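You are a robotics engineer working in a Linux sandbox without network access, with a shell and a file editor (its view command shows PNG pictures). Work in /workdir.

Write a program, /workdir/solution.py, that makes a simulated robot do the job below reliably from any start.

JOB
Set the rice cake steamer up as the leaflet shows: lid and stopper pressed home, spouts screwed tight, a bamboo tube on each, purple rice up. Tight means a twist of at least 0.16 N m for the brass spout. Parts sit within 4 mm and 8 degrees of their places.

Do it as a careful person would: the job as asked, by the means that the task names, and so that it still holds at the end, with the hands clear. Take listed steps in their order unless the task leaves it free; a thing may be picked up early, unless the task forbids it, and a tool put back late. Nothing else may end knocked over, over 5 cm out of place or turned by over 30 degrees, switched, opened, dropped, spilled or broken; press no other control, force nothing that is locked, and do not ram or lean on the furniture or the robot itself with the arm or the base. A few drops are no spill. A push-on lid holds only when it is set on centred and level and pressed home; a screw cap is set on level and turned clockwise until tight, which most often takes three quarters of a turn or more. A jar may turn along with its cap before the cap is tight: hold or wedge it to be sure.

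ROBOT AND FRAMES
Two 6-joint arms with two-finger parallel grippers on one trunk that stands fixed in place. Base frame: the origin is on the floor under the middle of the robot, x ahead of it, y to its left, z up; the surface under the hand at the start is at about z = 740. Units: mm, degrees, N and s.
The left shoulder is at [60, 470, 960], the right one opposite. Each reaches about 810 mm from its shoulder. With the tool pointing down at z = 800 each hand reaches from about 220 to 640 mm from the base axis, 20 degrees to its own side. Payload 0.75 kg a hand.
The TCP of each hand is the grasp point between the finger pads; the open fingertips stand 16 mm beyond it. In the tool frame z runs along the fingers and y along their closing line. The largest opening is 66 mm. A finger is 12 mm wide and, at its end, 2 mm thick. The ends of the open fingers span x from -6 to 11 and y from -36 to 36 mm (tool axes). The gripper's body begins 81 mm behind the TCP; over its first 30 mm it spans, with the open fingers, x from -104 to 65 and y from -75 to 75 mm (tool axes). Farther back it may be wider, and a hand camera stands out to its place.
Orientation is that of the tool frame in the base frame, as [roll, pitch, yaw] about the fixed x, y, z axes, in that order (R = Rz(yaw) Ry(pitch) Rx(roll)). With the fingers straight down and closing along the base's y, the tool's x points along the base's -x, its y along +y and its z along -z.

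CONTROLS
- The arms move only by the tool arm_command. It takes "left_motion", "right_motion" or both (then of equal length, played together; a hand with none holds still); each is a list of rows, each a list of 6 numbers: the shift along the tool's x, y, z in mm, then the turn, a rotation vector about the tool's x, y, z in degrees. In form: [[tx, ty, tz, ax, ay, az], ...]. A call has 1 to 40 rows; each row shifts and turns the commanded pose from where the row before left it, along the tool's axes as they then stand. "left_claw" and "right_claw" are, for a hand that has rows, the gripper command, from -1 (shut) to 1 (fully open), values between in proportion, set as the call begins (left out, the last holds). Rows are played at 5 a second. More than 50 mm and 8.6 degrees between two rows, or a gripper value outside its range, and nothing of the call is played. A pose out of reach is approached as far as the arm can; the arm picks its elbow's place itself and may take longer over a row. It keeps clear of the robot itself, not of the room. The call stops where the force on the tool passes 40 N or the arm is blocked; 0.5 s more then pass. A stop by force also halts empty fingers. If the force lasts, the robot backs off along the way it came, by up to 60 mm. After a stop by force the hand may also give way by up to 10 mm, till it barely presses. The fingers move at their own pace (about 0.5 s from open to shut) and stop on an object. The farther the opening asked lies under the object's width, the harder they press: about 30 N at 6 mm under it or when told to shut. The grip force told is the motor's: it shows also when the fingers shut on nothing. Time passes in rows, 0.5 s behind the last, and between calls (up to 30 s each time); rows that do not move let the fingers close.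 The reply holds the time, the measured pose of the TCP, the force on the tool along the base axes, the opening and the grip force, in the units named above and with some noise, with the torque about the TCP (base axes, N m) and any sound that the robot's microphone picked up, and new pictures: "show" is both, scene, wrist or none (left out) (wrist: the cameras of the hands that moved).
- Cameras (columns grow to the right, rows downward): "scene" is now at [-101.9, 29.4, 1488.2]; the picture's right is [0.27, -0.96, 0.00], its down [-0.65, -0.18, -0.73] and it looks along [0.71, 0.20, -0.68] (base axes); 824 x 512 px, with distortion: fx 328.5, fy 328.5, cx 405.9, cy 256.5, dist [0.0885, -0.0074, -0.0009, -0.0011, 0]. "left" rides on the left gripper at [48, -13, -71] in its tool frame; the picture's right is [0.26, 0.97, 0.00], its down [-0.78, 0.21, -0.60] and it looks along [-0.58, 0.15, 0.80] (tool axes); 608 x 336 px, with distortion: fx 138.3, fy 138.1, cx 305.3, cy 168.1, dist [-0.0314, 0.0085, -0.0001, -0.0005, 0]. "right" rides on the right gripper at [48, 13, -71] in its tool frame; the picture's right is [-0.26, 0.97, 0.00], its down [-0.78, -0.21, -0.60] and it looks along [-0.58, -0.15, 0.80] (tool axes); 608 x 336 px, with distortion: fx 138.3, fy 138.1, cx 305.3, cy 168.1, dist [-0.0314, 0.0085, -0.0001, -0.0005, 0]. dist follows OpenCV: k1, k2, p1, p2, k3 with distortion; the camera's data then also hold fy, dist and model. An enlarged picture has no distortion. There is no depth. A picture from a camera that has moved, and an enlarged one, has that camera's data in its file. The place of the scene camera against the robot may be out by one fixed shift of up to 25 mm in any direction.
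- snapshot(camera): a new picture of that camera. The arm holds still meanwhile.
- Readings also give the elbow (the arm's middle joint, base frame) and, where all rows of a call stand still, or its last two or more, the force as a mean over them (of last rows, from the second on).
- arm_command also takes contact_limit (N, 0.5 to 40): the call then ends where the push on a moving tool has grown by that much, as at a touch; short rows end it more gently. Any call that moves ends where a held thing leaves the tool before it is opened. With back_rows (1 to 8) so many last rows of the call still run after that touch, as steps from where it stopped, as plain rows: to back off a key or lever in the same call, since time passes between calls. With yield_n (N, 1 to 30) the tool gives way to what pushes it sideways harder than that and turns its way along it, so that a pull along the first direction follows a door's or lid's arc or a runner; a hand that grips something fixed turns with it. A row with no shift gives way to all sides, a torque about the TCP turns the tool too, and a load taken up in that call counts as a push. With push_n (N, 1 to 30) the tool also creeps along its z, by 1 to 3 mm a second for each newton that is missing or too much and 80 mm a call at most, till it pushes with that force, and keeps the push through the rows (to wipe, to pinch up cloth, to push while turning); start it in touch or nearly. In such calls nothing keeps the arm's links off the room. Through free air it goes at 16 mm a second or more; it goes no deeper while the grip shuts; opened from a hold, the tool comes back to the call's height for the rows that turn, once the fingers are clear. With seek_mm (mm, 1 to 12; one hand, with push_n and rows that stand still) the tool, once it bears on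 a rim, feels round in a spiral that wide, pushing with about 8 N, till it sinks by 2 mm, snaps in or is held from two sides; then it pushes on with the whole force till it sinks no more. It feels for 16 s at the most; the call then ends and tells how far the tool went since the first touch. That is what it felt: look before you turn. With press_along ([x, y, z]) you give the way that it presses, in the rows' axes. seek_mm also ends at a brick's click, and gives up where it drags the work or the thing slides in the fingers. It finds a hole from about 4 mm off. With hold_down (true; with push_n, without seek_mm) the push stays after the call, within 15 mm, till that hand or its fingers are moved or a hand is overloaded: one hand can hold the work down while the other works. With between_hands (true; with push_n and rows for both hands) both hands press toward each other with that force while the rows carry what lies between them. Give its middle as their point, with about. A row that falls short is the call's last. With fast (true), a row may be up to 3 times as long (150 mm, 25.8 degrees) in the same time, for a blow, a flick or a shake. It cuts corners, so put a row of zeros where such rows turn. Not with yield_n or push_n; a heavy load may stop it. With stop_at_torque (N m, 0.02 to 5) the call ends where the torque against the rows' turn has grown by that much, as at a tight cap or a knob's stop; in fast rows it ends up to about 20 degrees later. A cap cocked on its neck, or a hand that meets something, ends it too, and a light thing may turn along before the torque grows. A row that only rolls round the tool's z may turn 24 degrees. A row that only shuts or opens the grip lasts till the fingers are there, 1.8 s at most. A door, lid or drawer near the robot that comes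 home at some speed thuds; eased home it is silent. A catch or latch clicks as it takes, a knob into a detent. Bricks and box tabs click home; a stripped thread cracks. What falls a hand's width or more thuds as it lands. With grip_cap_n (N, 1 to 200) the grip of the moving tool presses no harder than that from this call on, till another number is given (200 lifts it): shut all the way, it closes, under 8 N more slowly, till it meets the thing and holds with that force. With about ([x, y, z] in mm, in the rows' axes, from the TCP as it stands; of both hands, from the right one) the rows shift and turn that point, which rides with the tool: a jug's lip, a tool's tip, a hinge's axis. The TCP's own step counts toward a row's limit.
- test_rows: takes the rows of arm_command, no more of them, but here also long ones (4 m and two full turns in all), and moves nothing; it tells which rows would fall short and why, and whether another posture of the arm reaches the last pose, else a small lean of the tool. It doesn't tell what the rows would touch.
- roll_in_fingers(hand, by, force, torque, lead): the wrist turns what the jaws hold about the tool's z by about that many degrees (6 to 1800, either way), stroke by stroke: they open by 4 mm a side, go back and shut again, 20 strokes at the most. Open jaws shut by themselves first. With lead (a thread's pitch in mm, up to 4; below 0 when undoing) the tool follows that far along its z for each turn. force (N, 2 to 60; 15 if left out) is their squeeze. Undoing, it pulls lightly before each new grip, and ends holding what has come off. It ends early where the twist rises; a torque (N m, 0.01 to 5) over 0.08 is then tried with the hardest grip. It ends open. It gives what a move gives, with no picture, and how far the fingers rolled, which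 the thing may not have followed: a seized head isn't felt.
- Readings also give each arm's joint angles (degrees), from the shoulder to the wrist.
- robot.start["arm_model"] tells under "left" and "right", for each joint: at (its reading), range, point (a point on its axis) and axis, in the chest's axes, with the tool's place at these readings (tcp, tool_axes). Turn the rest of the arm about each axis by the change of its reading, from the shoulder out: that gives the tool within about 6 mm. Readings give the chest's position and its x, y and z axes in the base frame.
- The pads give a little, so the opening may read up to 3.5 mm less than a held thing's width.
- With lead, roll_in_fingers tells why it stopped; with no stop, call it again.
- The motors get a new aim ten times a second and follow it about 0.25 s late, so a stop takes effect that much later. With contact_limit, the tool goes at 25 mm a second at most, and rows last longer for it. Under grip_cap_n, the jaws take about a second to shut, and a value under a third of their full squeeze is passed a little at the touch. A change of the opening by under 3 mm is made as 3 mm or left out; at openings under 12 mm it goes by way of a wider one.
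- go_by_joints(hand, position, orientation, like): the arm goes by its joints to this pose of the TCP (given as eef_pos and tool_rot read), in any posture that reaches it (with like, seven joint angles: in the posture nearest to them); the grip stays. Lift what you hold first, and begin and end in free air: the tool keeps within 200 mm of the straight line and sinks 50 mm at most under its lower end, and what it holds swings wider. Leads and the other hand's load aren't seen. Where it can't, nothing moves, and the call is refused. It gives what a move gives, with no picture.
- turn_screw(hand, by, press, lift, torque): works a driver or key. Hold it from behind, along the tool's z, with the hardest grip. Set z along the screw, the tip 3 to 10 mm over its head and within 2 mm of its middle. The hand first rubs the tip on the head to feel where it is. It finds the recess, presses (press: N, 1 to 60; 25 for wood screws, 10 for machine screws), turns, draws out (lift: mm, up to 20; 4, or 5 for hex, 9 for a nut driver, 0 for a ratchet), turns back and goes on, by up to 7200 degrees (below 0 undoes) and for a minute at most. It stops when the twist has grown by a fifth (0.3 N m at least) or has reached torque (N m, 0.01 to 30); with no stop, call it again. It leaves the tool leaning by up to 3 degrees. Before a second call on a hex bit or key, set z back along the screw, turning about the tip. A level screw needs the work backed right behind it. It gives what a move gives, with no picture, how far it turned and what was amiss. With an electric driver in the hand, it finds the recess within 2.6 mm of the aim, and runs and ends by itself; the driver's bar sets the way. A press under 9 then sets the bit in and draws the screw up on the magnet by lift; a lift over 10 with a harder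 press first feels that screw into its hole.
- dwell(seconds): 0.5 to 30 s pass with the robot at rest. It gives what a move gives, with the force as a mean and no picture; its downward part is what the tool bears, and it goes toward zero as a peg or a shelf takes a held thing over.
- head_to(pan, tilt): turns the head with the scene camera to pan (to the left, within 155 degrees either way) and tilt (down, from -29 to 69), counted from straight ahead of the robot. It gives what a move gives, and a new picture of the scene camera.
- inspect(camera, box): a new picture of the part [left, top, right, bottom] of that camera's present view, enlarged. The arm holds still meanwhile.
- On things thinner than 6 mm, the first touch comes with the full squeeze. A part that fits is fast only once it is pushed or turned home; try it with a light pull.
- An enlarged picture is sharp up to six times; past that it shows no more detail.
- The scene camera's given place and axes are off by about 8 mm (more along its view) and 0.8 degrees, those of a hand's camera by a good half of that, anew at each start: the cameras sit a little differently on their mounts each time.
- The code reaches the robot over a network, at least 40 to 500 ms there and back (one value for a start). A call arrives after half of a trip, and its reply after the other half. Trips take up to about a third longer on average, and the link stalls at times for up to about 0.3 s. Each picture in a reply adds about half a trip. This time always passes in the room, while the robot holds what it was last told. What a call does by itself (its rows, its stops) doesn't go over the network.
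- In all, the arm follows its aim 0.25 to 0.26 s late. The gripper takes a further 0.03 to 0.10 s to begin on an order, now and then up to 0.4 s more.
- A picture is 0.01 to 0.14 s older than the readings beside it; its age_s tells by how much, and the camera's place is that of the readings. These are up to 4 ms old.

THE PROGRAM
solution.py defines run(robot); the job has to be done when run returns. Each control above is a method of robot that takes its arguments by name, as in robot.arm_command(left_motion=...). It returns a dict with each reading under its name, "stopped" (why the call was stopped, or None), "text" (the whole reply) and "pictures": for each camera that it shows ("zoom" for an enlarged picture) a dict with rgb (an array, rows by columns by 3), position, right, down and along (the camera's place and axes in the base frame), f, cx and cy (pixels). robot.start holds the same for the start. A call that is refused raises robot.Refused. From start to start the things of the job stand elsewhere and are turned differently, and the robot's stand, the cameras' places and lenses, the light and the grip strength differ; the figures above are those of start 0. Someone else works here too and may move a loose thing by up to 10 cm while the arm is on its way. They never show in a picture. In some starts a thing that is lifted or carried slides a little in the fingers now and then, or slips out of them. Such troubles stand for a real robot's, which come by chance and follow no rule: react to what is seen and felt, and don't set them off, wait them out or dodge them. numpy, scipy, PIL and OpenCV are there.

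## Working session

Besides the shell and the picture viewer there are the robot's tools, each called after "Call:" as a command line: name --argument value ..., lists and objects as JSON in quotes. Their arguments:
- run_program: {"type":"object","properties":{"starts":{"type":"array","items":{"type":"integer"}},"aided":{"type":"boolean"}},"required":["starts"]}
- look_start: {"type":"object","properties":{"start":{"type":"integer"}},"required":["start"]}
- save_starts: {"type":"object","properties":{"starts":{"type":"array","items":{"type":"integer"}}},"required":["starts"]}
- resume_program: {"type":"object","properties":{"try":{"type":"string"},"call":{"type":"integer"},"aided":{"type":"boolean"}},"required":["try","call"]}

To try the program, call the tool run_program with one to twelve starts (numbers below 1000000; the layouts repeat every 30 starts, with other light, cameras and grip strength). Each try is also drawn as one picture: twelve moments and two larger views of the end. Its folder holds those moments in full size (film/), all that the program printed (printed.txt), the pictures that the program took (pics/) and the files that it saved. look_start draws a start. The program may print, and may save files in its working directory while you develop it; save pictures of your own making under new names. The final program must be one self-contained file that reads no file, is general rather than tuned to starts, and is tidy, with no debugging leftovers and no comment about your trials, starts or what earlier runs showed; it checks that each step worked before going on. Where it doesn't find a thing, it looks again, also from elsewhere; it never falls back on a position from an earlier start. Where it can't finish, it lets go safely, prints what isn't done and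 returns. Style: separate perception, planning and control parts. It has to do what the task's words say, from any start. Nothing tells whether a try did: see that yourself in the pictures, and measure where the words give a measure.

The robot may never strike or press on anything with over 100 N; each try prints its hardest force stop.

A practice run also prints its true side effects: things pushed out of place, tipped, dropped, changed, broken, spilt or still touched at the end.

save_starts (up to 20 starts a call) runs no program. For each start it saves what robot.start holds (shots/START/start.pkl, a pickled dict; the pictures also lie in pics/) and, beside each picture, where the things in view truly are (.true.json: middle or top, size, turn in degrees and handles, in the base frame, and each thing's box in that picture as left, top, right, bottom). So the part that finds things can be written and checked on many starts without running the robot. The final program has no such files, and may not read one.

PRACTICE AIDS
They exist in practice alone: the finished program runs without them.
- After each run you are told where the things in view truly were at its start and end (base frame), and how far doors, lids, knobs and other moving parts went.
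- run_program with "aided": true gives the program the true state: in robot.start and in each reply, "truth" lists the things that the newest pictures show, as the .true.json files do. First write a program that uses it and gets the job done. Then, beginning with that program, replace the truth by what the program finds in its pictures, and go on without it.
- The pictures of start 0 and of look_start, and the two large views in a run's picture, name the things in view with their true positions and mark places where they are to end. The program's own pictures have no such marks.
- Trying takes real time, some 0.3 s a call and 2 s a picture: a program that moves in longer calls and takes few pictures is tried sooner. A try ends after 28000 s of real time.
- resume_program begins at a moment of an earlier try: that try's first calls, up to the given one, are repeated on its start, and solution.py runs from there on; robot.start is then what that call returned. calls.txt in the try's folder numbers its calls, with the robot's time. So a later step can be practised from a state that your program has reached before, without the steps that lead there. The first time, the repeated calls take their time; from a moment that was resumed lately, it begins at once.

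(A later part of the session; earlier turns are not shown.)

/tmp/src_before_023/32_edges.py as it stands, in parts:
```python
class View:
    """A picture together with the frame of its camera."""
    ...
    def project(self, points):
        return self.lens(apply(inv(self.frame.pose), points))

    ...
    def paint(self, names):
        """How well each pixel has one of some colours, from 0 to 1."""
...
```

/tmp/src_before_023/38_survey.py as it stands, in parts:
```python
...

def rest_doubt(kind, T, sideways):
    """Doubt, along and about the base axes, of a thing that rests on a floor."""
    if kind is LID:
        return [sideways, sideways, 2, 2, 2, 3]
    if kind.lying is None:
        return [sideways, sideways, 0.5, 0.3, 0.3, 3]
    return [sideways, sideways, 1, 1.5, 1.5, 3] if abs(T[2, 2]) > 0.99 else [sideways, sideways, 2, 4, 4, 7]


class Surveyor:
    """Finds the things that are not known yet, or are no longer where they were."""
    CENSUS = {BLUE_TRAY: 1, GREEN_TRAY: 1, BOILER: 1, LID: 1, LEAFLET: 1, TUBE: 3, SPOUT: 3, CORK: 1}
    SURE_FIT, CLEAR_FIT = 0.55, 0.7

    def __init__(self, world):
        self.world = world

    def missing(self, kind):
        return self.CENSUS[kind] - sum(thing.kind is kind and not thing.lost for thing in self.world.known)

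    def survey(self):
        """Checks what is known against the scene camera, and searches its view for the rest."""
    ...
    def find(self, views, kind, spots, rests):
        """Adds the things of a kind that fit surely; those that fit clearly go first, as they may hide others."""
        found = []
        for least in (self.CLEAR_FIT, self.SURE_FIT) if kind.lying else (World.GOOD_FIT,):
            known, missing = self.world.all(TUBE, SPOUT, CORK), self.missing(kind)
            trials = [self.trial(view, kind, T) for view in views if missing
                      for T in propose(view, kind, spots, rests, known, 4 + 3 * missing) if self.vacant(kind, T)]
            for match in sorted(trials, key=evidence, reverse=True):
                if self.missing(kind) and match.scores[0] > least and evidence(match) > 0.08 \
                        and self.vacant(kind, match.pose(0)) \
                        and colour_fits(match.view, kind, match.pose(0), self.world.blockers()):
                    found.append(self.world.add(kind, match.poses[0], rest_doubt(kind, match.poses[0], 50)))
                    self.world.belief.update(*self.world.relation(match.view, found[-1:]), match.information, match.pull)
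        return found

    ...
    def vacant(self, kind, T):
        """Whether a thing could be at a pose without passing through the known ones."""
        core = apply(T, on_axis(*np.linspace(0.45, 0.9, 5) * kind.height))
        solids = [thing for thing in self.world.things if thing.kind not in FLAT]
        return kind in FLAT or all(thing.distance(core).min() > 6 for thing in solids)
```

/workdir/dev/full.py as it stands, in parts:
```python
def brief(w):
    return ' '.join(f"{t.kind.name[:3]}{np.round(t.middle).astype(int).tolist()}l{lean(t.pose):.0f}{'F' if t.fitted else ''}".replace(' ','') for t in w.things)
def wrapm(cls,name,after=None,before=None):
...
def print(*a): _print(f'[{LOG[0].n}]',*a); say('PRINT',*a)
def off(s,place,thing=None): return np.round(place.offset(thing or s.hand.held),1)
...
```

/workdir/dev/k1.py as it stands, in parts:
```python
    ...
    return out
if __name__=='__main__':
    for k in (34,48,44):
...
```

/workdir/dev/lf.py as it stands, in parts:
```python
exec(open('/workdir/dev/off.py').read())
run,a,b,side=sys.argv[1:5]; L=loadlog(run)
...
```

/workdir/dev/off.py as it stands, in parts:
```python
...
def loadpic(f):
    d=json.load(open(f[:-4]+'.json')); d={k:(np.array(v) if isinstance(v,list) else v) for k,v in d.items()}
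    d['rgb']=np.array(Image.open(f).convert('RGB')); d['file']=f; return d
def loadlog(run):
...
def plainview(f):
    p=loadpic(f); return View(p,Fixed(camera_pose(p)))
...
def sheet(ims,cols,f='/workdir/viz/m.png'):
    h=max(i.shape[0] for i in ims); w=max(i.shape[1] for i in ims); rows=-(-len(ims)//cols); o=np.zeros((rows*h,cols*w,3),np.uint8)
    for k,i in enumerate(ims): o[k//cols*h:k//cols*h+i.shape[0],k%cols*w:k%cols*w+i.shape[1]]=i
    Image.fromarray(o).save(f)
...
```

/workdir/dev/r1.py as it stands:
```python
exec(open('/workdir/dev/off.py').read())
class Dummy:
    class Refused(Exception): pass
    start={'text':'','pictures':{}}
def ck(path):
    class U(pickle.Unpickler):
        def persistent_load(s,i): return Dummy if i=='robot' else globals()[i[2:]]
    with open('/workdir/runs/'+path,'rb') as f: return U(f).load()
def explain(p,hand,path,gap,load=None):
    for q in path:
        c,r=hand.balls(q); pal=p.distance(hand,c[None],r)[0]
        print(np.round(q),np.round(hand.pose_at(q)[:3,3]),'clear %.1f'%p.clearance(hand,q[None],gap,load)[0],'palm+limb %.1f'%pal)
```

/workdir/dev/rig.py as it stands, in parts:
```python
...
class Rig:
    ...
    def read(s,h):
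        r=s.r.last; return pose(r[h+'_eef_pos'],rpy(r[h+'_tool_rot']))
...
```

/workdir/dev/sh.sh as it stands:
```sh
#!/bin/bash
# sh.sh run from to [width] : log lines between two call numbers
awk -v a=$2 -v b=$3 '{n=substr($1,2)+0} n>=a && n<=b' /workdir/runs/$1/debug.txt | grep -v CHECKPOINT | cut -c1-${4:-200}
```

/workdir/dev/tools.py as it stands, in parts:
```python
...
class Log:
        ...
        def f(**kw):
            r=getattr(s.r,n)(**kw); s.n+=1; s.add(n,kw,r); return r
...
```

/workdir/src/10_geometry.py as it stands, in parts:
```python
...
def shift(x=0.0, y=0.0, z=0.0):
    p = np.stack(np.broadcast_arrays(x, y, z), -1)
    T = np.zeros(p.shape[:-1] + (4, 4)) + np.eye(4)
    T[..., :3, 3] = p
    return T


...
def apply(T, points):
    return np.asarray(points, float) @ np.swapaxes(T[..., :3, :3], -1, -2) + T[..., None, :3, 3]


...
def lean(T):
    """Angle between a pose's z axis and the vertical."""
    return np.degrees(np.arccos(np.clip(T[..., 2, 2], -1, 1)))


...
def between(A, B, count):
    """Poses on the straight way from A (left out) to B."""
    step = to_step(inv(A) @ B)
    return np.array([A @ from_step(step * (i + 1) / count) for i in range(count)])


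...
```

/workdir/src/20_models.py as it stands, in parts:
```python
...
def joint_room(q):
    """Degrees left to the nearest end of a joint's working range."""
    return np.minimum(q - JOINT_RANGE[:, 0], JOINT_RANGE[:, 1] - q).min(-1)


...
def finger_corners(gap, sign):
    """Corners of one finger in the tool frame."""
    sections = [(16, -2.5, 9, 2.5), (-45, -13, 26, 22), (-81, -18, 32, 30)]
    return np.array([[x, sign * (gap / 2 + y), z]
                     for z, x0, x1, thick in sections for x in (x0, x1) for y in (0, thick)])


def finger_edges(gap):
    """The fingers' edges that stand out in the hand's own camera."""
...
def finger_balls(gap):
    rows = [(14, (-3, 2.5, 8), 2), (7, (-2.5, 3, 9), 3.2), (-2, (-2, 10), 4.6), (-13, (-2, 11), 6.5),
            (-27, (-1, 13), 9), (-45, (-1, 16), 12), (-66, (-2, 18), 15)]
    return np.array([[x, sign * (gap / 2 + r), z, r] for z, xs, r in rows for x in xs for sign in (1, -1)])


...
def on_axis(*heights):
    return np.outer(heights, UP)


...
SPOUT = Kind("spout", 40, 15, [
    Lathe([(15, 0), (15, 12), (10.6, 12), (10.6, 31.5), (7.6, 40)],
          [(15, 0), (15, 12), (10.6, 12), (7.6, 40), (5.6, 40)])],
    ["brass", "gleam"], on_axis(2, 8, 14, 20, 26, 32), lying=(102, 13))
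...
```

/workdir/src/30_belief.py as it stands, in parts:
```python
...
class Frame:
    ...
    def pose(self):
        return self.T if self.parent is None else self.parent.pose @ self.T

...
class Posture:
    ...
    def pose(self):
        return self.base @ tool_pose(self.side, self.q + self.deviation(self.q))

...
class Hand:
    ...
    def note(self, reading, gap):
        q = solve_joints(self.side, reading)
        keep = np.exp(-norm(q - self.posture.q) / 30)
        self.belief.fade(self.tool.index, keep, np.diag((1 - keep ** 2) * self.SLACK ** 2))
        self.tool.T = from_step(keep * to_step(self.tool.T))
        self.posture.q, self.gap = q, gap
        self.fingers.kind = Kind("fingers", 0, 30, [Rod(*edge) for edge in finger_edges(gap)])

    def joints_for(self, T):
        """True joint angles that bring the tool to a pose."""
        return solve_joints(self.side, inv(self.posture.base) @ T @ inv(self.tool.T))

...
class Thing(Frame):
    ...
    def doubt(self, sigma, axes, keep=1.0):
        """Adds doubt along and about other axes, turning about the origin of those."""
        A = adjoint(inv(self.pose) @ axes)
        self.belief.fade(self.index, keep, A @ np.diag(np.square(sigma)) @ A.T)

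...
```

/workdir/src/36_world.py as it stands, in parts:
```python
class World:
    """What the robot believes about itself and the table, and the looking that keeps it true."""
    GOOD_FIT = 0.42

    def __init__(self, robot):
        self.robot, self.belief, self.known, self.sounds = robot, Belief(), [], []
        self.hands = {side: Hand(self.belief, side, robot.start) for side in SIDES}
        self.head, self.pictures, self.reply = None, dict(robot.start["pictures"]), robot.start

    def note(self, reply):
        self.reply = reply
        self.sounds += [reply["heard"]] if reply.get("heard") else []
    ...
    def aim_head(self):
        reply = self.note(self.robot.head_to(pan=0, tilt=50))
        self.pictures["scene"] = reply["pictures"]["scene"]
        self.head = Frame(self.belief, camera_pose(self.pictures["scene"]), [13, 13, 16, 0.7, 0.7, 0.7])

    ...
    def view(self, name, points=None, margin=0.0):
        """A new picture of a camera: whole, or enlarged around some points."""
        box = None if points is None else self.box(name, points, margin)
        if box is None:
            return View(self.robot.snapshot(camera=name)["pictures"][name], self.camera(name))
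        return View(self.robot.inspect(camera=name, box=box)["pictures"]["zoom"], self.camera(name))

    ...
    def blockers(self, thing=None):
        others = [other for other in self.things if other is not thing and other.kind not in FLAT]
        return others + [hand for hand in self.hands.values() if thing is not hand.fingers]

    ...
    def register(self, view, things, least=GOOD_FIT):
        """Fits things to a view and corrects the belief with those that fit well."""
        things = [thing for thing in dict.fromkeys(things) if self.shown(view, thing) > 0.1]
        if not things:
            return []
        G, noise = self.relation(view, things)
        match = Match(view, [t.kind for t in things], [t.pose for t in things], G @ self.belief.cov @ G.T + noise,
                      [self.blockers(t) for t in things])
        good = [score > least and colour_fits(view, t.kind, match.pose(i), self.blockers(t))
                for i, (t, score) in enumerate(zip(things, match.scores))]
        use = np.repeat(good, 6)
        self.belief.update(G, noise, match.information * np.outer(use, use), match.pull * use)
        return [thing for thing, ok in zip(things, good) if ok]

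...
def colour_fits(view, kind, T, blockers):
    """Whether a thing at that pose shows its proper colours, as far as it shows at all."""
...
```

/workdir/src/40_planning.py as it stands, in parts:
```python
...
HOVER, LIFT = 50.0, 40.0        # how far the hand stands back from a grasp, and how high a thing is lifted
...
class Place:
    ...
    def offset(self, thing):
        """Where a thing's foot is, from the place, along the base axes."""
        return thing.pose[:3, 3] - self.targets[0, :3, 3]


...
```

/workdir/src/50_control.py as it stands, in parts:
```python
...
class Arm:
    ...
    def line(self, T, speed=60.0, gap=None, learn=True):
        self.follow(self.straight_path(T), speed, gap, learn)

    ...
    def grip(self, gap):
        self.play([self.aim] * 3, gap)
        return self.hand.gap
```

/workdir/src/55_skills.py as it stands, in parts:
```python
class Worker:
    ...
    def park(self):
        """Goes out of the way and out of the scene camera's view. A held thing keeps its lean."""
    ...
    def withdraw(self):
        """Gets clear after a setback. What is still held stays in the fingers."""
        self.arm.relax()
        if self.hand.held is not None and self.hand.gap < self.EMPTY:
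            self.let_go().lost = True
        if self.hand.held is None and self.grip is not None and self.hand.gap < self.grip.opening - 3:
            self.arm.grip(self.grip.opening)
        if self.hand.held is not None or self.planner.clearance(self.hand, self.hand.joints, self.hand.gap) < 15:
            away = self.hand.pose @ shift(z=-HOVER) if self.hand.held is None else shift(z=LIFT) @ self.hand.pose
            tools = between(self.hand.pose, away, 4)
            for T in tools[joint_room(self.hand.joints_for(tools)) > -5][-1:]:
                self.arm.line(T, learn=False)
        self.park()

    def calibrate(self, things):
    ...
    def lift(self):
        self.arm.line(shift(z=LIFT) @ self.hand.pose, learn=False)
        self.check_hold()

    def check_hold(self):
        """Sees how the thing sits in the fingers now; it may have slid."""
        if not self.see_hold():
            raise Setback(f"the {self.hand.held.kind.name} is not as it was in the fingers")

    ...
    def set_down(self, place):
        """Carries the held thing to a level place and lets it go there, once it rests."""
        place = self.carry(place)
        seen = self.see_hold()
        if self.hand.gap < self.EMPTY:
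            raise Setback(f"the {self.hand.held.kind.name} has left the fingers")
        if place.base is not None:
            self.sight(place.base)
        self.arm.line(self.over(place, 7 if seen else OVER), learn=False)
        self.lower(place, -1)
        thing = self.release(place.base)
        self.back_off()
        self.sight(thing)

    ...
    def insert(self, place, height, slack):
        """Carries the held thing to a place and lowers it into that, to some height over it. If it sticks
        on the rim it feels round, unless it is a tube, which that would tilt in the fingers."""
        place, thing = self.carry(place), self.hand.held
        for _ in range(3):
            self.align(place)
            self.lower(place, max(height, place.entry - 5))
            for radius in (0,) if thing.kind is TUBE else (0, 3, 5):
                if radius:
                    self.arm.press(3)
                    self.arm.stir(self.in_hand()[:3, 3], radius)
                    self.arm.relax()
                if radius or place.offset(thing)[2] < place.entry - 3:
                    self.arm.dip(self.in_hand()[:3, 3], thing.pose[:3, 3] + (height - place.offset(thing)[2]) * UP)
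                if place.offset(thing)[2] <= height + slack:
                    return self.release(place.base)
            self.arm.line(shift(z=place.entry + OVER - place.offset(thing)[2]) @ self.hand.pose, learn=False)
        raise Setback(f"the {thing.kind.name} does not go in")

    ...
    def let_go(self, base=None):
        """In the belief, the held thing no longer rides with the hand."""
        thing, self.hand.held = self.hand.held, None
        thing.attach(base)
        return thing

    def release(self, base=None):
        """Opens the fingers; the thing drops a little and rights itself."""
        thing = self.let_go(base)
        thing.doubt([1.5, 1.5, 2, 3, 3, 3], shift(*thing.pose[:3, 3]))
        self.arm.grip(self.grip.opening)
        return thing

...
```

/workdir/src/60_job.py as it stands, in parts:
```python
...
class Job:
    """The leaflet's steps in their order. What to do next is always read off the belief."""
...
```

```bash
cd /workdir; dev/sh.sh 025_start44 78 101 260 | cut -c1-260; echo; dev/sh.sh 025_start34 70 127 260 | grep -v "^\[\(9[3-9]\|10[01]\) "
```

```text
[78 179s] TOOK gap 27.6
[79 186s]  follow l [457.4 107.5 870.3] err [-2.6 -3.4 -5.7] [ 0.1  0.5 -0.4] F [ 2.1 -3.7  0.3] T [ 0.08 -0.08  0.12] gap 27.6 33.3
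[80 188s]  follow l [457.5 107.3 870.3] err [-2.7 -3.2  1.4] [ 0.1  0.3 -0.3] F [-3.1  1.2  0.1] T [0.27 0.03 0.15] gap 27.6 33.0
[82 192s]  follow l [441.7 123.9 915. ] err [ 0.1 -0.6  0.5] [-0.  -0.2 -0.2] F [-0.1  0.3 -0.8] T [0.02 0.05 0.01] gap 41.4 0.0
[83 192s]    match lid:0.69/174 d[ 3.3 -0.4  2.1  0.1  0.2 -2.7] spout:0.80/28 d[ 0.8 -2.4 -4.7 -0.9  1.4  0. ] spout:0.67/12 d[ 1.5 -3.7 -0.   0.3 -1.  -0.1] stopper:0.65/31 d[ 4.4  1.3 -1.9  0.2  0.  -0.1]
[83 192s]    vs lid true [460.0, 110.0, 857.0] y-163 t0 err [ 0.3 -5.8 -0.3] lean 0.3 y-44
[83 192s] STEP real 283 blu[546,318,746]l1 gre[533,-286,750]l0 boi[460,104,793]l0 lid[460,104,857]l0F lea[768,-91,871]l0 tub[567,-369,819]l0 tub[598,-217,819]l0 tub[599,-331,819]l0 spo[533,-287,757]l101 spo[424,-320,758]l102 spo[473,-212,764]l1 sto[663,336,758
[83 192s] TAKE left lid [460.32 104.24 856.72] cost 2.5 pitch 0 roll 0 h 22.0 aux True
[84 197s]  follow l [465.  100.8 916.4] err [ 2.2 -0.8 -0.5] [ 0.  -0.1 -0.1] F [ 1.8 -2.9  0.4] T [0.06 0.   0.  ] gap 41.4 0.1
[85 197s]    match lid:0.71/233 d[-0.9  1.2  0.5 -0.1 -0.2  0.3] stopper:0.73/34 d[ 3.   3.7 -2.6  0.7  0.1  0. ]
[85 197s]    vs lid true [460.0, 110.0, 857.0] y-163 t0 err [-0.1 -4.9 -0.2] lean 0.2 y-44
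[86 201s]  follow l [464.2 101.4 896.3] err [ 2.  -1.6  4.5] [-0.5 -0.4  0.1] F [-0.5  1.2 -1. ] T [-0.03 -0.07 -0.04] gap 41.4 0.1
[87 203s]  follow l [462.8 103.2 892.9] err [0.7 0.3 1.1] [ 0.  -0.1 -0.3] F [ 2.  -1.5 -0.5] T [0.05 0.03 0.  ] gap 41.4 0.0
[88 203s]    match lid:0.73/191 d[-1.  -0.1  0.1 -0.2  0.2  0. ] stopper:0.66/32 d[ 2.4  2.3 -2.7 -0.  -1.7  0. ]
[88 203s]    vs lid true [460.0, 110.0, 857.0] y-163 t0 err [-0.3 -4.9 -0.1] lean 0.2 y-44
[89 206s]  follow l [462.6 102.2 867.9] err [ 0.7 -0.9  1. ] [-0.2 -0.2 -0.3] F [ 2.5 -2.9  0.9] T [ 0.1   0.04 -0.01] gap 41.4 0.0
[89 206s] SQUEEZE lid [4.1 0.1 9. ]
[90 208s] TOOK gap 27.6
[91 210s]  follow l [451.3 110.6 867.4] err [ 0.9  1.9 -6.3] [0.3 0.3 0.2] F [ 1.2 -0.8 -1.8] T [-0.23 -0.15  0.01] gap 27.6 32.7
[92 211s]  follow l [451.3 110.6 867.3] err [0.9 1.9 0.6] [0.3 0.  0.2] F [0.1 0.6 6.5] T [ 0.13  0.3  -0.01] gap 27.6 33.0
[94 215s]  follow l [451.5 110.3 915.2] err [-0.2  0.7 -2. ] [0.2 0.1 0. ] F [-1.5  1.1 -1.5] T [-0.1  -0.02  0.01] gap 41.4 0.1
[95 215s]    match lid:0.72/232 d[ 0.1  0.1  0.7 -0.  -0.2  0.3] stopper:0.75/34 d[ 3.9  3.2 -2.9  0.8  0.4 -0. ]
[95 215s]    vs lid true [448.0, 118.0, 857.0] y-163 t0 err [ 0.6 -4.5 -0.3] lean 0.2 y-43
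[95 215s] STEP real 308 blu[546,318,746]l1 gre[533,-286,750]l0 boi[449,113,793]l0 lid[449,114,857]l0F lea[768,-91,871]l0 tub[567,-369,819]l0 tub[598,-217,819]l0 tub[598,-331,819]l0 spo[532,-287,757]l101 spo[423,-320,758]l102 spo[473,-212,764]l1 sto[663,336,758
[96 221s]  follow l [ 290.   450.1 1061.3] err [ 0.2 -0.1  1.1] [-0.2 -0.5  0.1] F [-0.2 -0.2  0. ] T [ 0.   -0.06 -0.02] gap 41.4 0.0
[96 221s] TAKE right spout [ 472.61 -212.36  764.48] cost 2.7 pitch 35 roll 0 h 25 aux False
[97 228s]  follow r [ 451.6 -272.   887.3] err [0.1 1.2 1.8] [ 0.2 -0.1 -0.3] F [ 0.7  0.4 -0.2] T [0.05 0.   0.01] gap 35.0 0.1
[98 228s]    match spout:0.79/162 d[ 4.9  1.9  4.7 -0.1 -0.4 -0.2]
[98 228s]    vs spout true [476.0, -207.0, 764.0] y88 t0 err [-2.3 -4.9  0.5] lean 0.7 y-0
[99 231s]  follow r [ 448.1 -195.9  820.1] err [0.  1.3 1.7] [ 0.2 -0.2 -0. ] F [-0.3 -0.4  0. ] T [ 0.02 -0.01  0.03] gap 35.0 0.1
[100 231s]    match spout:0.02/210 d[-2.5  0.4  0.7  0.1  0.1 -0.6] spout:0.77/91 d[-0.6  1.7 -1.5  0.1  0.2 -0.1] spout:0.84/72 d[ 0.8  3.8 -2.4  1.5  0.1 -0. ]
[101 231s]    match spout:0.03/56 d[ 2.4 -0.8 -2.6 -0.  -0.2 -0. ] spout:0.78/130 d[ 1.8  0.6 -0.   1.1  0.   0.1]
[101 231s] PRINT Setback: the spout is not where it was

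[70 160s]  press 12 l [422.5  -3.3 869.2]  F [ 1.2 -0.6 13.1] T [-0.02 -0.09  0.  ] gap 37.4 0.7
[71 162s]  press 18 l [422.5  -3.5 869. ]  F [ 0.6 -2.  20.1] T [ 0.09 -0.05  0.01] gap 37.4 0.5
[72 164s]  press 23 l [422.3  -3.3 868.4]  F [ 3.  -5.8 24.2] T [0.2 0.1 0. ] gap 37.4 0.2
[73 166s]    reply: heard: snap
[73 166s]  press 28 l [422.6  -3.7 867.8]  F [ 4.8 -6.1 27.1] T [ 0.17 -0.01  0.02] gap 37.4 0.0
[75 170s]  follow l [413.7   6.6 914.3] err [-0.9 -0.5 -2.3] [-0.1 -0.1 -0.1] F [-0.2 -0.4 -0.1] T [-0.02 -0.02 -0.02] gap 37.4 0.1
[75 170s] SEAT lid [ 0.4 -0.2  2.9] lean 0.2
[75 170s]    vs lid true [424.0, -8.0, 858.0] y38 t0 err [-1.2  5.2  1.2] lean 0.2 y159 | boiler true [424.0, -7.0, 793.0] y39 t0 err [-1.8  4.4 -0.2] lean 0.3 y39
[75 170s] STEP real 251 blu[425,306,747]l1 gre[466,-303,750]l1 boi[422,-3,793]l0 lid[423,-3,857]l0F lea[614,95,871]l0 tub[523,-231,820]l0 tub[557,-335,819]l0 tub[289,-359,815]l0 spo[465,-317,757]l102 spo[398,-228,764]l0 spo[351,-276,757]l102 sto[538,308,759]l0
[75 170s] TAKE left lid [422.63  -2.65 856.58] cost 3.9 pitch 15 roll 0 h 22.75 aux True
[76 171s]  follow l [413.8   6.7 915.9] err [-1.5 -0.  -0.2] [-0.3 -0.2 -0.1] F [-1.5  2.2 -1. ] T [-0.03 -0.03  0.01] gap 41.7 0.0
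[77 171s]    match lid:0.70/222 d[-0.3 -0.3  1.   0.   0.2 -0.3] boiler:0.71/48 d[ 0.8 -0.4 -0.4 -0.1 -0.1  0.3] tube:0.86/16 d[ 0.1 -0.2  0.6 -0.  -0.1 -0. ] tube:0.90/18 d[ 0.1 -0.8  0.  -0.2 -0.1 -0. ] spout:0.74/34 d[ 0.2 -0.3 -0.3 -1.  -1.  -0.1]
[77 171s]    vs lid true [424.0, -7.0, 857.0] y38 t0 err [-1.3  4.3 -0.1] lean 0.2 y159
[78 176s]  follow l [419.7   1.8 891.3] err [ 0.4  0.  -1. ] [-0.  -0.   0.1] F [ 0.7 -0.9 -0.6] T [-0.02  0.   -0.01] gap 41.7 0.0
[79 176s]    match lid:0.72/152 d[ 0.1 -0.   0.6 -0.1 -0.1 -0.2] boiler:0.80/24 d[ 0.3 -0.2 -0.5  0.  -0.1  0.2] tube:0.81/15 d[-0.2 -0.5 -0.2 -0.1  0.1  0. ] spout:0.69/24 d[-0.5 -0.2  0.3  0.3  0.7 -0. ]
[79 176s]    vs lid true [424.0, -7.0, 857.0] y38 t0 err [-1.3  4.3  0. ] lean 0.2 y159
[80 179s]  follow l [423.   -4.2 868.5] err [-0.3 -0.8  0.2] [-0.3 -0.1 -0.2] F [-1.2  1.6 -0.1] T [-0.06 -0.07  0.  ] gap 41.7 0.1
[80 179s] SQUEEZE lid [3.5 0.7 8. ]
[81 181s] TOOK gap 27.7
[82 185s]  follow l [384.8  52.  868.5] err [-2.7  1.7 -6. ] [0.7 0.6 0. ] F [-0.9  0.6 -7.5] T [-0.08 -0.19  0.02] gap 27.7 33.2
[83 187s]  follow l [384.9  52.1 868.4] err [-2.5  1.8  0.9] [0.4 0.4 0. ] F [-4.9  3.4 -0.1] T [-0.05 -0.25  0.03] gap 27.7 33.3
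[85 191s]  follow l [378.1  60.1 919.9] err [-0.3 -1.6  2.4] [-0.3 -0.1  0.1] F [ 0.4 -1.7  0.9] T [0.08 0.09 0.03] gap 41.3 0.1
[86 191s]    match lid:0.74/226 d[-1.8  0.9  1.1  0.2 -0.2 -1.1] boiler:0.73/48 d[ 0.1 -2.2  0.1  0.   0.1 -0.7] tube:0.85/18 d[-0.1 -0.2  0.6  0.  -0.1 -0. ]
[86 191s]    vs lid true [386.0, 48.0, 857.0] y37 t0 err [-1.6  4.5  0.1] lean 0.1 y158
[86 191s] STEP real 279 blu[425,306,747]l1 gre[466,-302,750]l1 boi[384,53,793]l0 lid[384,53,857]l0F lea[614,95,871]l0 tub[523,-231,820]l0 tub[556,-335,819]l0 tub[289,-358,815]l0 spo[464,-317,757]l102 spo[398,-227,764]l0 spo[350,-275,757]l101 sto[538,309,759]l0
[87 198s]  follow l [ 288.   450.4 1059.5] err [-2.1  0.3 -0.7] [-0.1  0.   0.1] F [-1.1  0.6  0.1] T [ 0.01  0.1  -0.02] gap 41.3 0.0
[87 198s] TAKE right spout [ 397.85 -227.24  764.16] cost 2.3 pitch 20 roll 0 h 25 aux False
[88 204s]  follow r [ 395.3 -295.3  901.1] err [-1.2 -0.4 -1.4] [-0.3  0.   0.2] F [-0.3 -0.1 -1. ] T [-0.02 -0.1  -0.03] gap 35.1 0.0
[89 204s]    match spout:0.87/163 d[-2.5 -0.2 -0.1 -0.7 -0.4  0.3] spout:0.76/48 d[ 0.   0.  -1.8 -0.3 -0.6 -0.3] spout:0.87/33 d[0.6 2.4 0.3 0.3 0.2 0.2]
[89 204s]    vs spout true [396.0, -231.0, 764.0] y88 t0 err [1.8 3.8 0.6] lean 0.3 y-0
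[90 208s]  follow r [ 403.8 -243.6  824.6] err [ 0.6 -0.9  0.3] [-0.1  0.1 -0. ] F [ 2.   0.6 -0.2] T [0.01 0.1  0.02] gap 35.1 0.0
[91 208s]    match spout:0.08/214 d[ 0.4  1.4  0.7 -0.4 -0.2  0.1] spout:0.74/41 d[-0.5 -0.7  0.9  0.   0.5 -0. ]
[92 208s]    match spout:0.03/151 d[-1.6  0.7  2.4  0.3  0.  -0. ] tube:0.87/74 d[-0.8  0.1  0.8 -0.1  0.  -0. ] tube:0.76/159 d[-0.7  0.9  1.1  0.2  0.1 -0. ] spout:0.39/20 d[-1.7  1.6 -2.5  0.4 -0.5  0. ] spout:0.55/156 d[-6.   2.4  2.2  2.7 -0.6  0.2]
[92 208s] PRINT Setback: the spout is not where it was
[102 239s]    match spout:0.77/178 d[-0.3  1.   0.2  0.2  0.   0.2] tube:0.79/108 d[-0.8  0.8  1.4 -0.2 -0.3  0.2] spout:0.68/48 d[-1.4  1.3 -0.7  0.8 -0.1 -0.1]
[103 239s]    match spout:0.77/120 d[ 2.9 -1.4 -3.7  0.3  0.3 -0. ] tube:0.81/99 d[ 1.1 -0.3 -0.7  0.1 -0.3  0. ] spout:0.83/66 d[ 1.5 -0.5  1.7  0.6 -0.   0. ] spout:0.76/151 d[ 0.3 -0.5 -0.4 -1.   0.3 -0.1]
[103 239s]    vs spout true [459.0, -252.0, 764.0] y86 t0 err [1.6 5.1 0.7] lean 0.2 y-0
[104 244s]  follow r [ 449.  -236.6  799.3] err [-1.   1.3  0.6] [0.1 0.1 0. ] F [1.  1.6 0.9] T [-0.11 -0.01  0.  ] gap 35.1 0.0
[105 244s]    match spout:0.77/153 d[-0.1  0.2 -0.6  0.2  0.1 -0.2] tube:0.78/102 d[-0.3 -0.3  0.  -0.1 -0.1  0. ] spout:0.75/47 d[-0.2  0.3 -0.2 -0.3  0.  -0. ]
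[106 244s]    match spout:0.74/92 d[ 1.8 -0.7 -2.3  0.4  0.1  0. ] tube:0.81/99 d[ 1.  -0.4 -0.7  0.  -0.3  0. ] spout:0.83/47 d[ 0.5 -0.   0.7  0.6 -0.   0.1] spout:0.75/151 d[ 1.4 -0.6 -0.6 -0.4  0.2 -0. ]
[106 244s]    vs spout true [459.0, -252.0, 764.0] y86 t0 err [1.1 4.9 0.8] lean 0.1 y-0
[107 249s]  follow r [ 456.2 -242.6  775.1] err [ 0.1  1.  -0.3] [0.1 0.  0.1] F [1.5 1.  0.1] T [-0.09  0.04  0.03] gap 35.1 0.0
[107 249s] SQUEEZE spout [3.7 0.9 7. ]
[108 251s] TOOK gap 19.9
[109 253s]  follow r [ 455.1 -242.8  811.8] err [-0.8 -0.4 -3.3] [-0.2  0.4 -0.1] F [ 1.4  0.5 -1.9] T [ 0.06 -0.02  0.01] gap 19.9 33.3
[110 253s]    match spout:0.87/128 d[-0.1  0.  -1.8 -0.3  0.   0.4]
[111 253s]    match spout:0.87/63 d[-0.   0.2 -1.6  0.   0.1 -0. ]
[112 253s]    match spout:0.80/50 d[-0.1 -0.5  0.5 -1.6 -1.2  0. ]
[112 253s] HOLD True gap 19.9 [4.  0.1 7.4] axis [ 0.31 -0.01 -0.95]
[112 253s]    vs spout true [458.0, -252.0, 801.0] y85 t0 err [1.9 5.  0.2] lean 1.8 y-0
[113 260s]  follow r [385.8 -12.2 945.1] err [-1.  -0.8 -0.7] [-0.2  0.3  0. ] F [ 0.4  0.7 -0.8] T [-0.01  0.01 -0.03] gap 19.9 32.9
[114 260s]    match lid:0.84/101 d[ 0.4 -0.8  1.1 -0.2  0.1  0.2] spout:0.89/81 d[-0.6  0.7 -1.   1.1  1.1  0.1] stopper:0.79/34 d[ 1.9  4.2 -1.1  0.2  0.2 -0. ]
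[114 260s]    vs lid true [386.0, 48.0, 857.0] y37 t0 err [-1.8  5.   0.2] lean 0.1 y157
[115 264s]  follow r [327.   44.7 904.2] err [ 0.2 -1.   2.2] [0.2 0.1 0.1] F [2.  2.4 0.3] T [-0.04  0.06  0.  ] gap 19.9 32.7
[115 264s] BROUGHT [ 0.1 -0.8 24.3] lean 0.2 q [  68.   43.   56.  -16.   73. -116.]
[116 264s]    match spout:0.85/116 d[-0.6  0.7 -1.5  1.3  1.3  0.4]
[117 264s]    match spout:0.91/71 d[-0.7  0.7 -1.7  1.1  1.5 -0.2]
[117 264s] HOLD True gap 19.9 [ 3.2 -0.   8.7] axis [ 0.34 -0.01 -0.94]
[117 264s]    vs spout true [335.0, 41.0, 891.0] y133 t2 err [-2.6  4.5  0.9] lean 1.9 y47
[118 264s]    match lid:0.74/190 d[ 0.3 -0.   0.9 -0.1 -0.1  0. ] spout:0.92/63 d[ 0.1  0.  -0.  -0.1 -0.1  0. ]
[118 264s]    vs lid true [386.0, 48.0, 857.0] y37 t0 err [-1.9  4.9  0.2] lean 0.1 y157
[119 269s]  follow r [325.4  44.6 885.1] err [-1.3 -0.9 -3.4] [-0.3  0.2 -0.1] F [-1.7 -2.8 -2. ] T [0.08 0.02 0.05] gap 19.9 33.2
[124 275s] DIP err [1.5 3.  1.2] F [0.4 2.1 0. ]
[124 275s] LOWERED to -1 [1.5 3.  0.2] F [0.4 2.1 0. ]
[126 279s]  follow r [310.7  46.  927.2] err [-0.8  0.5 -1.5] [0.1 0.1 0.1] F [1.6 4.7 1.3] T [-0.09  0.   -0.02] gap 34.7 0.1
[127 279s]    match spout:0.88/198 d[-0.2 -0.   0.7  0.3  0.4  0. ] lid:0.73/185 d[ 0.5  0.1  0.8  0.3  0.1 -0. ]
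[127 279s] PRINT Setback: the spout is not where it was
```

```bash
cd /workdir; cat > dev/o1.py <<'E'
exec(open('/workdir/dev/r1.py').read())
ims=[]
for run,c,n,side in (('025_start42',336,329,'right'),('025_start34',102,112,'right')):
    if not os.path.exists(f'/workdir/runs/{run}/ck_job_{c}.pkl'): c=min((int(f.split('_')[-1][:-4]) for f in glob.glob(f'/workdir/runs/{run}/ck_job_*')),key=lambda k:abs(k-n))
    job=ck(f'{run}/ck_job_{c}.pkl'); w=job.world; L=loadlog(run); w.note(L[n][2]['state']); h=w.hands[side]
    v=View(loadpic(L[n][2]['pictures']['zoom']['file']),w.head); z=1.6
    im=cv2.resize((255*(v.rgb/255)**.5).astype(np.uint8),None,fx=z,fy=z,interpolation=cv2.INTER_CUBIC)
    P=lambda p:tuple(((v.project(apply(h.pose,[p]))[0]+.5)*z).astype(int).tolist())
    for sg in (1,-1):
        c=finger_corners(h.gap,sg).reshape(3,4,3)
        for k in range(4):
            for i in range(2): cv2.line(im,P(c[i,k]),P(c[i+1,k]),(0,255,255),1)
    for a,b in finger_edges(h.gap): cv2.line(im,P(a),P(b),(255,0,255),1)
    ims.append(im)
sheet(ims,1)
E
python3 dev/o1.py
```

```text
(no output)
```

View /workdir/viz/m.png

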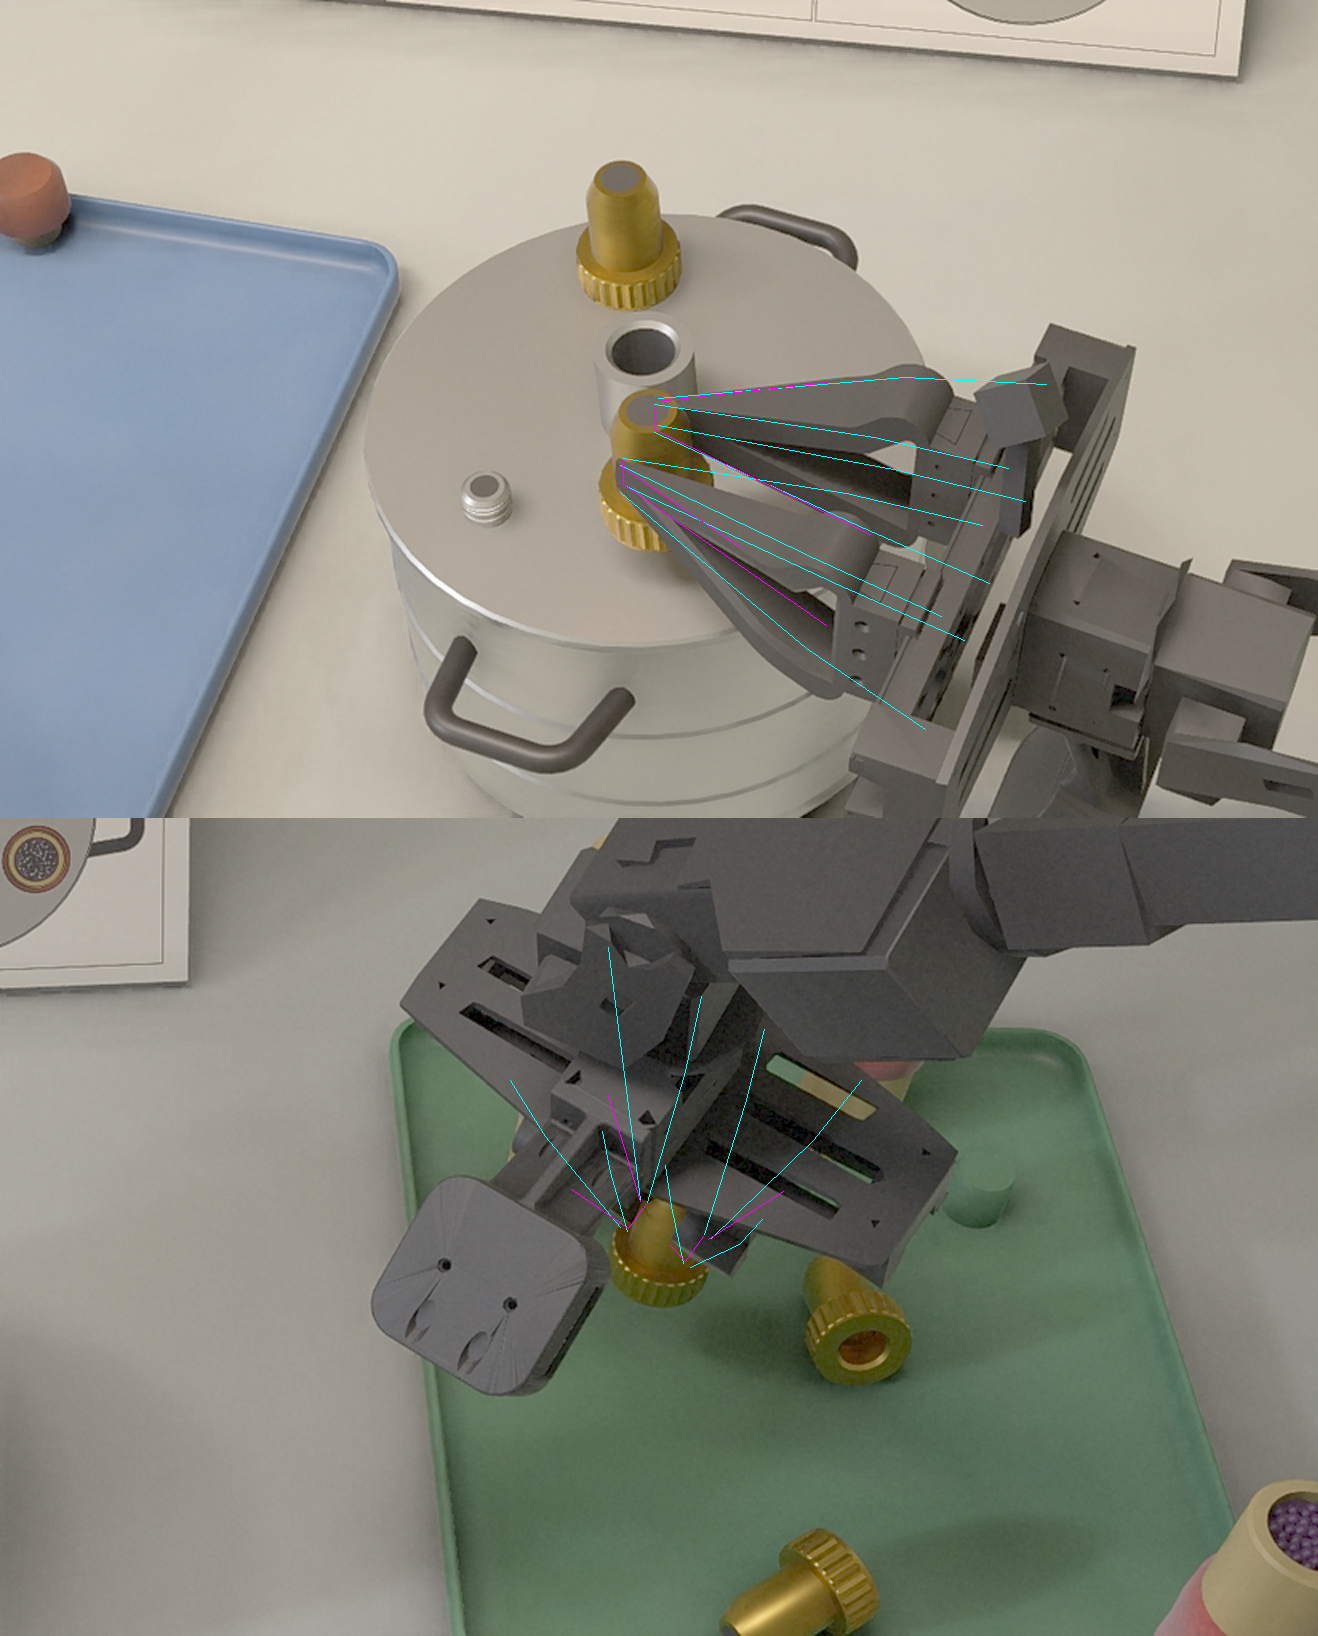

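```bash
cd /workdir; cat > dev/o2.py <<'E'
exec(open('/workdir/dev/r1.py').read())
ims=[]
for run,n in (('025_start34',110),('025_start34',127),('025_start34',112),('025_start34',116)):
    L=loadlog(run); v=plainview(L[n][2]['pictures']['zoom']['file']); p=v.paint(SPOUT.paints)
    im=cv2.imread(f'/workdir/runs/{run}/m{n:04d}.png')[...,::-1]
    ims+=[cv2.resize(im,(608,336)),cv2.resize(np.dstack([(p*255).astype(np.uint8)]*3),(608,336))]
sheet(ims,2)
E
python3 dev/o2.py
```

```text
(no output)
```

View /workdir/viz/m.png

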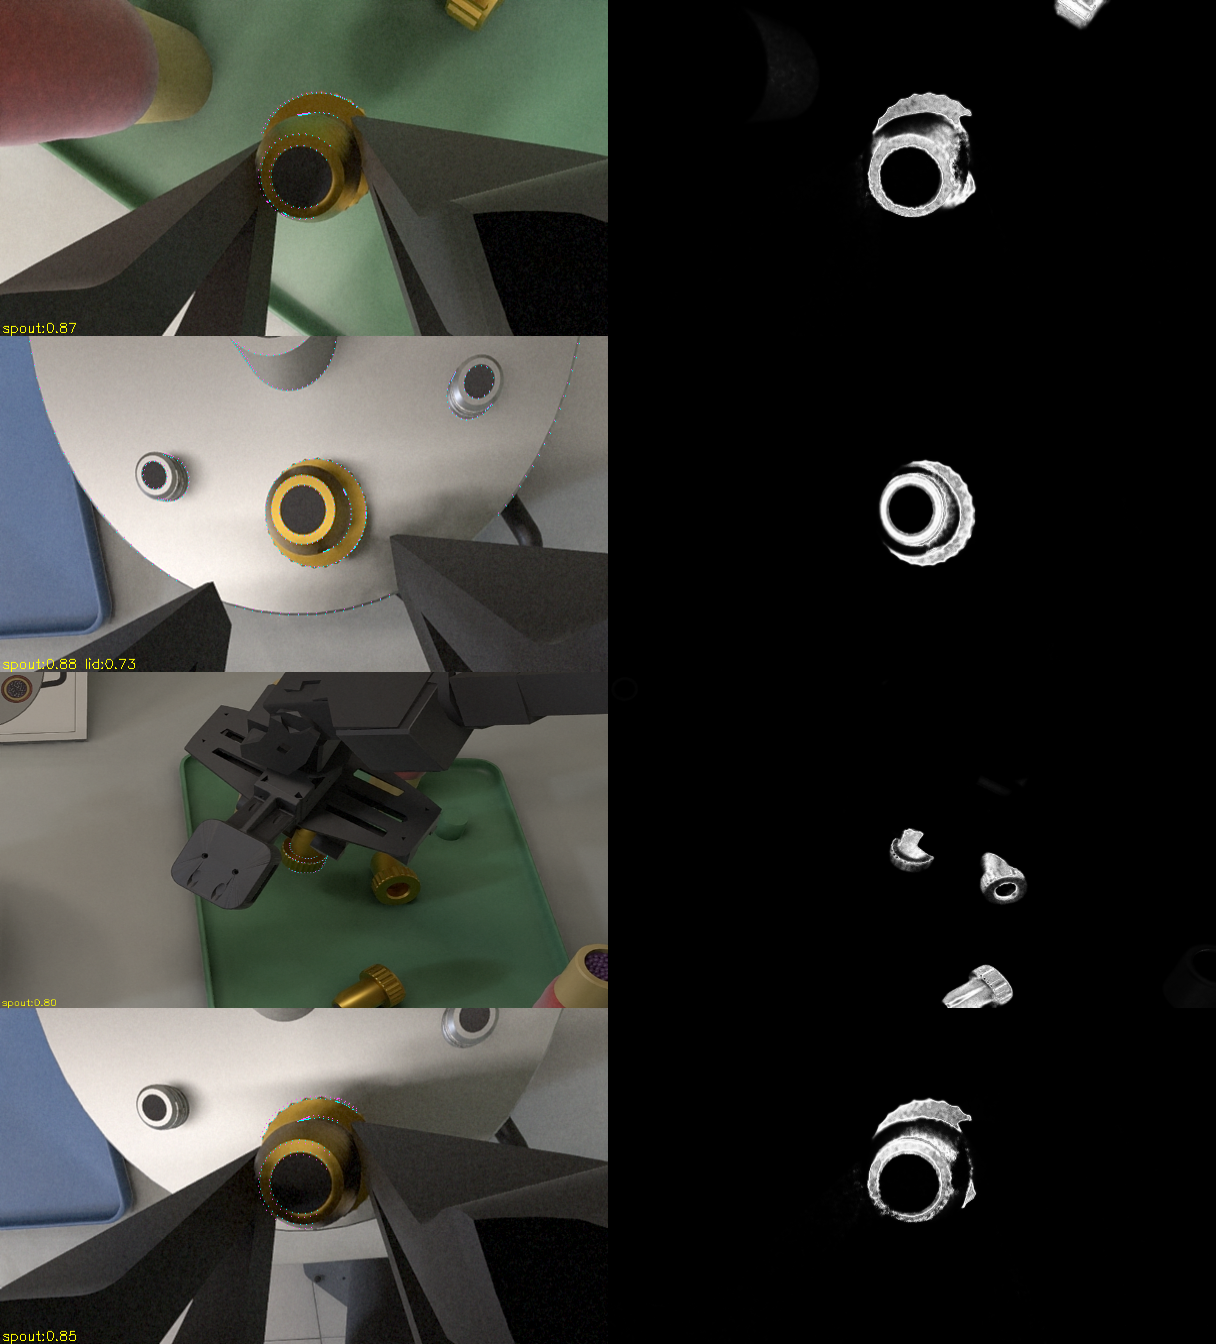

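```bash
cd /workdir; python3 - <<'E'
def sub(p,a,b):
    s=open(p).read(); assert s.count(a)==1,(p,a,s.count(a)); open(p,'w').write(s.replace(a,b))
p='src/20_models.py'
sub(p,"sections = [(16, -2.5, 9, 2.5), (-45, -13, 26, 22), (-81, -18, 32, 30)]","sections = [(16, -2.5, 9, 2.5), (-45, -23, 26, 28), (-81, -20, 30, 30)]")
sub(p,'''    rows = [(14, (-3, 2.5, 8), 2), (7, (-2.5, 3, 9), 3.2), (-2, (-2, 10), 4.6), (-13, (-2, 11), 6.5),
            (-27, (-1, 13), 9), (-45, (-1, 16), 12), (-66, (-2, 18), 15)]''','''    rows = [(14, (-3, 2.5, 8), 2), (7, (-2.5, 3, 9), 3.2), (-2, (-3.5, 10), 4.6), (-13, (-5.5, 11), 6.8),
            (-27, (-8, 12), 10), (-45, (-11, 13), 14), (-66, (-4, 16), 15)]''')
p='src/36_world.py'
sub(p,"    GOOD_FIT = 0.42\n","    GOOD_FIT, CLEAR_FIT = 0.42, 0.7\n")
sub(p,'''        good = [score > least and colour_fits(view, t.kind, match.pose(i), self.blockers(t))
                for i, (t, score) in enumerate(zip(things, match.scores))]''','''        good = [score > least and (score > self.CLEAR_FIT or colour_fits(view, t.kind, match.pose(i), self.blockers(t)))
                for i, (t, score) in enumerate(zip(things, match.scores))]''')
p='src/38_survey.py'
sub(p,"    SURE_FIT, CLEAR_FIT = 0.55, 0.7\n","    SURE_FIT = 0.55\n")
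sub(p,"(self.CLEAR_FIT, self.SURE_FIT)","(World.CLEAR_FIT, self.SURE_FIT)")
sub(p,"and self.vacant(kind, match.pose(0)) \\","and self.vacant(kind, grounded(match)) \\")
sub(p,'''def rest_doubt(''','''def grounded(match):
    """A fitted pose, moved along the line of sight to the height at which it was proposed."""
    proposed, fitted = apply(np.array([match.poses[0], match.pose(0)]), on_axis(match.kinds[0].height / 2))[:, 0]
    sight = fitted - match.view.eye
    return shift(*sight * (proposed[2] - fitted[2]) / sight[2]) @ match.pose(0)


def rest_doubt(''')
p='src/55_skills.py'
sub(p,'''            away = self.hand.pose @ shift(z=-HOVER) if self.hand.held is None else shift(z=LIFT) @ self.hand.pose
            tools = between(self.hand.pose, away, 4)
            for T in tools[joint_room(self.hand.joints_for(tools)) > -5][-1:]:
                self.arm.line(T, learn=False)
        self.park()
''','''            self.draw_back()
        self.park()

    def draw_back(self):
        """Draws the empty hand back along its fingers, or lifts what it holds, as far as the arm reaches."""
        away = self.hand.pose @ shift(z=-HOVER) if self.hand.held is None else shift(z=LIFT) @ self.hand.pose
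        tools = between(self.hand.pose, away, 8)
        for T in tools[joint_room(self.hand.joints_for(tools)) > -5][-1:]:
            self.arm.line(T, learn=False)
''')
sub(p,'''        self.arm.line(shift(z=LIFT) @ self.hand.pose, learn=False)
        self.check_hold()''','''        self.draw_back()
        self.check_hold()''')
sub(p,'''            self.arm.grip(self.grip.opening)
        self.arm.line(self.hand.pose @ shift(z=-HOVER), learn=False)''','''            self.arm.grip(self.grip.opening)
        self.draw_back()''')
sub(p,'''    def release(self, base=None):
        """Opens the fingers; the thing drops a little and rights itself."""
        thing = self.let_go(base)
        thing.doubt([1.5, 1.5, 2, 3, 3, 3], shift(*thing.pose[:3, 3]))''','''    def release(self, place, height=0.0):
        """Opens the fingers; the thing drops to some height over its place and rights itself."""
        thing = self.let_go(place.base)
        drop = max(place.offset(thing)[2] - height, 0.0)
        thing.T = shift(z=-drop) @ thing.T
        thing.doubt(np.array([1.5, 1.5, 2, 3, 3, 3]) * (1 + drop / 8), shift(*thing.pose[:3, 3]))''')
sub(p,"thing = self.release(place.base)","thing = self.release(place)")
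sub(p,"return self.release(place.base)","return self.release(place, height)")
E
cat > dev/replay.py <<'E'
exec(open('/workdir/dev/off.py').read())
class Replay:
    class Refused(Exception): pass
    def __init__(s,run,n=0):
        s.L=loadlog(run); s.n=n; s.start=s.get(0)
    def get(s,n):
        d=dict(s.L[n][2]); d['pictures']={k:(loadpic(v['file']) if 'file' in v else v) for k,v in d['pictures'].items()}; return d
    def __getattr__(s,name):
        def f(**kw):
            s.n+=1; assert s.L[s.n][0]==name,(s.n,name,s.L[s.n][0]); return s.get(s.n)
        return f
if __name__=='__main__':
  for run in sys.argv[1:]:
    r=Replay(run); job=Job(r); w=job.world
    k=next(i for i,l in enumerate(r.L) if l[0]=='head_to'); r.n=k-1; w.note(r.L[k-1][2]); w.aim_head(); job.surveyor.survey()
    print(run,' '.join(f"{t.kind.name[:3]}{np.round(t.middle).astype(int).tolist()}l{lean(t.pose):.0f}".replace(' ','') for t in w.things))
E
timeout 500 python3 dev/replay.py 025_start48 025_start34
```

```text
025_start48 blu[513,298,746]l1 gre[524,-255,750]l1 boi[521,26,794]l0 lid[459,282,765]l1 lea[723,92,871]l0 tub[579,-180,819]l1 tub[519,-292,819]l1 tub[587,-354,819]l1 spo[677,-263,753]l103 spo[521,-224,757]l102 spo[452,-182,764]l0 sto[589,309,759]l0
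025_start34 blu[430,314,746]l1 gre[473,-295,750]l1 boi[428,6,793]l0 lid[375,335,764]l1 lea[619,104,871]l0 tub[531,-223,819]l0 tub[564,-327,819]l0 tub[296,-351,815]l0 spo[472,-309,757]l102 spo[405,-219,764]l0 spo[358,-268,757]l102 sto[542,317,758]l0
```

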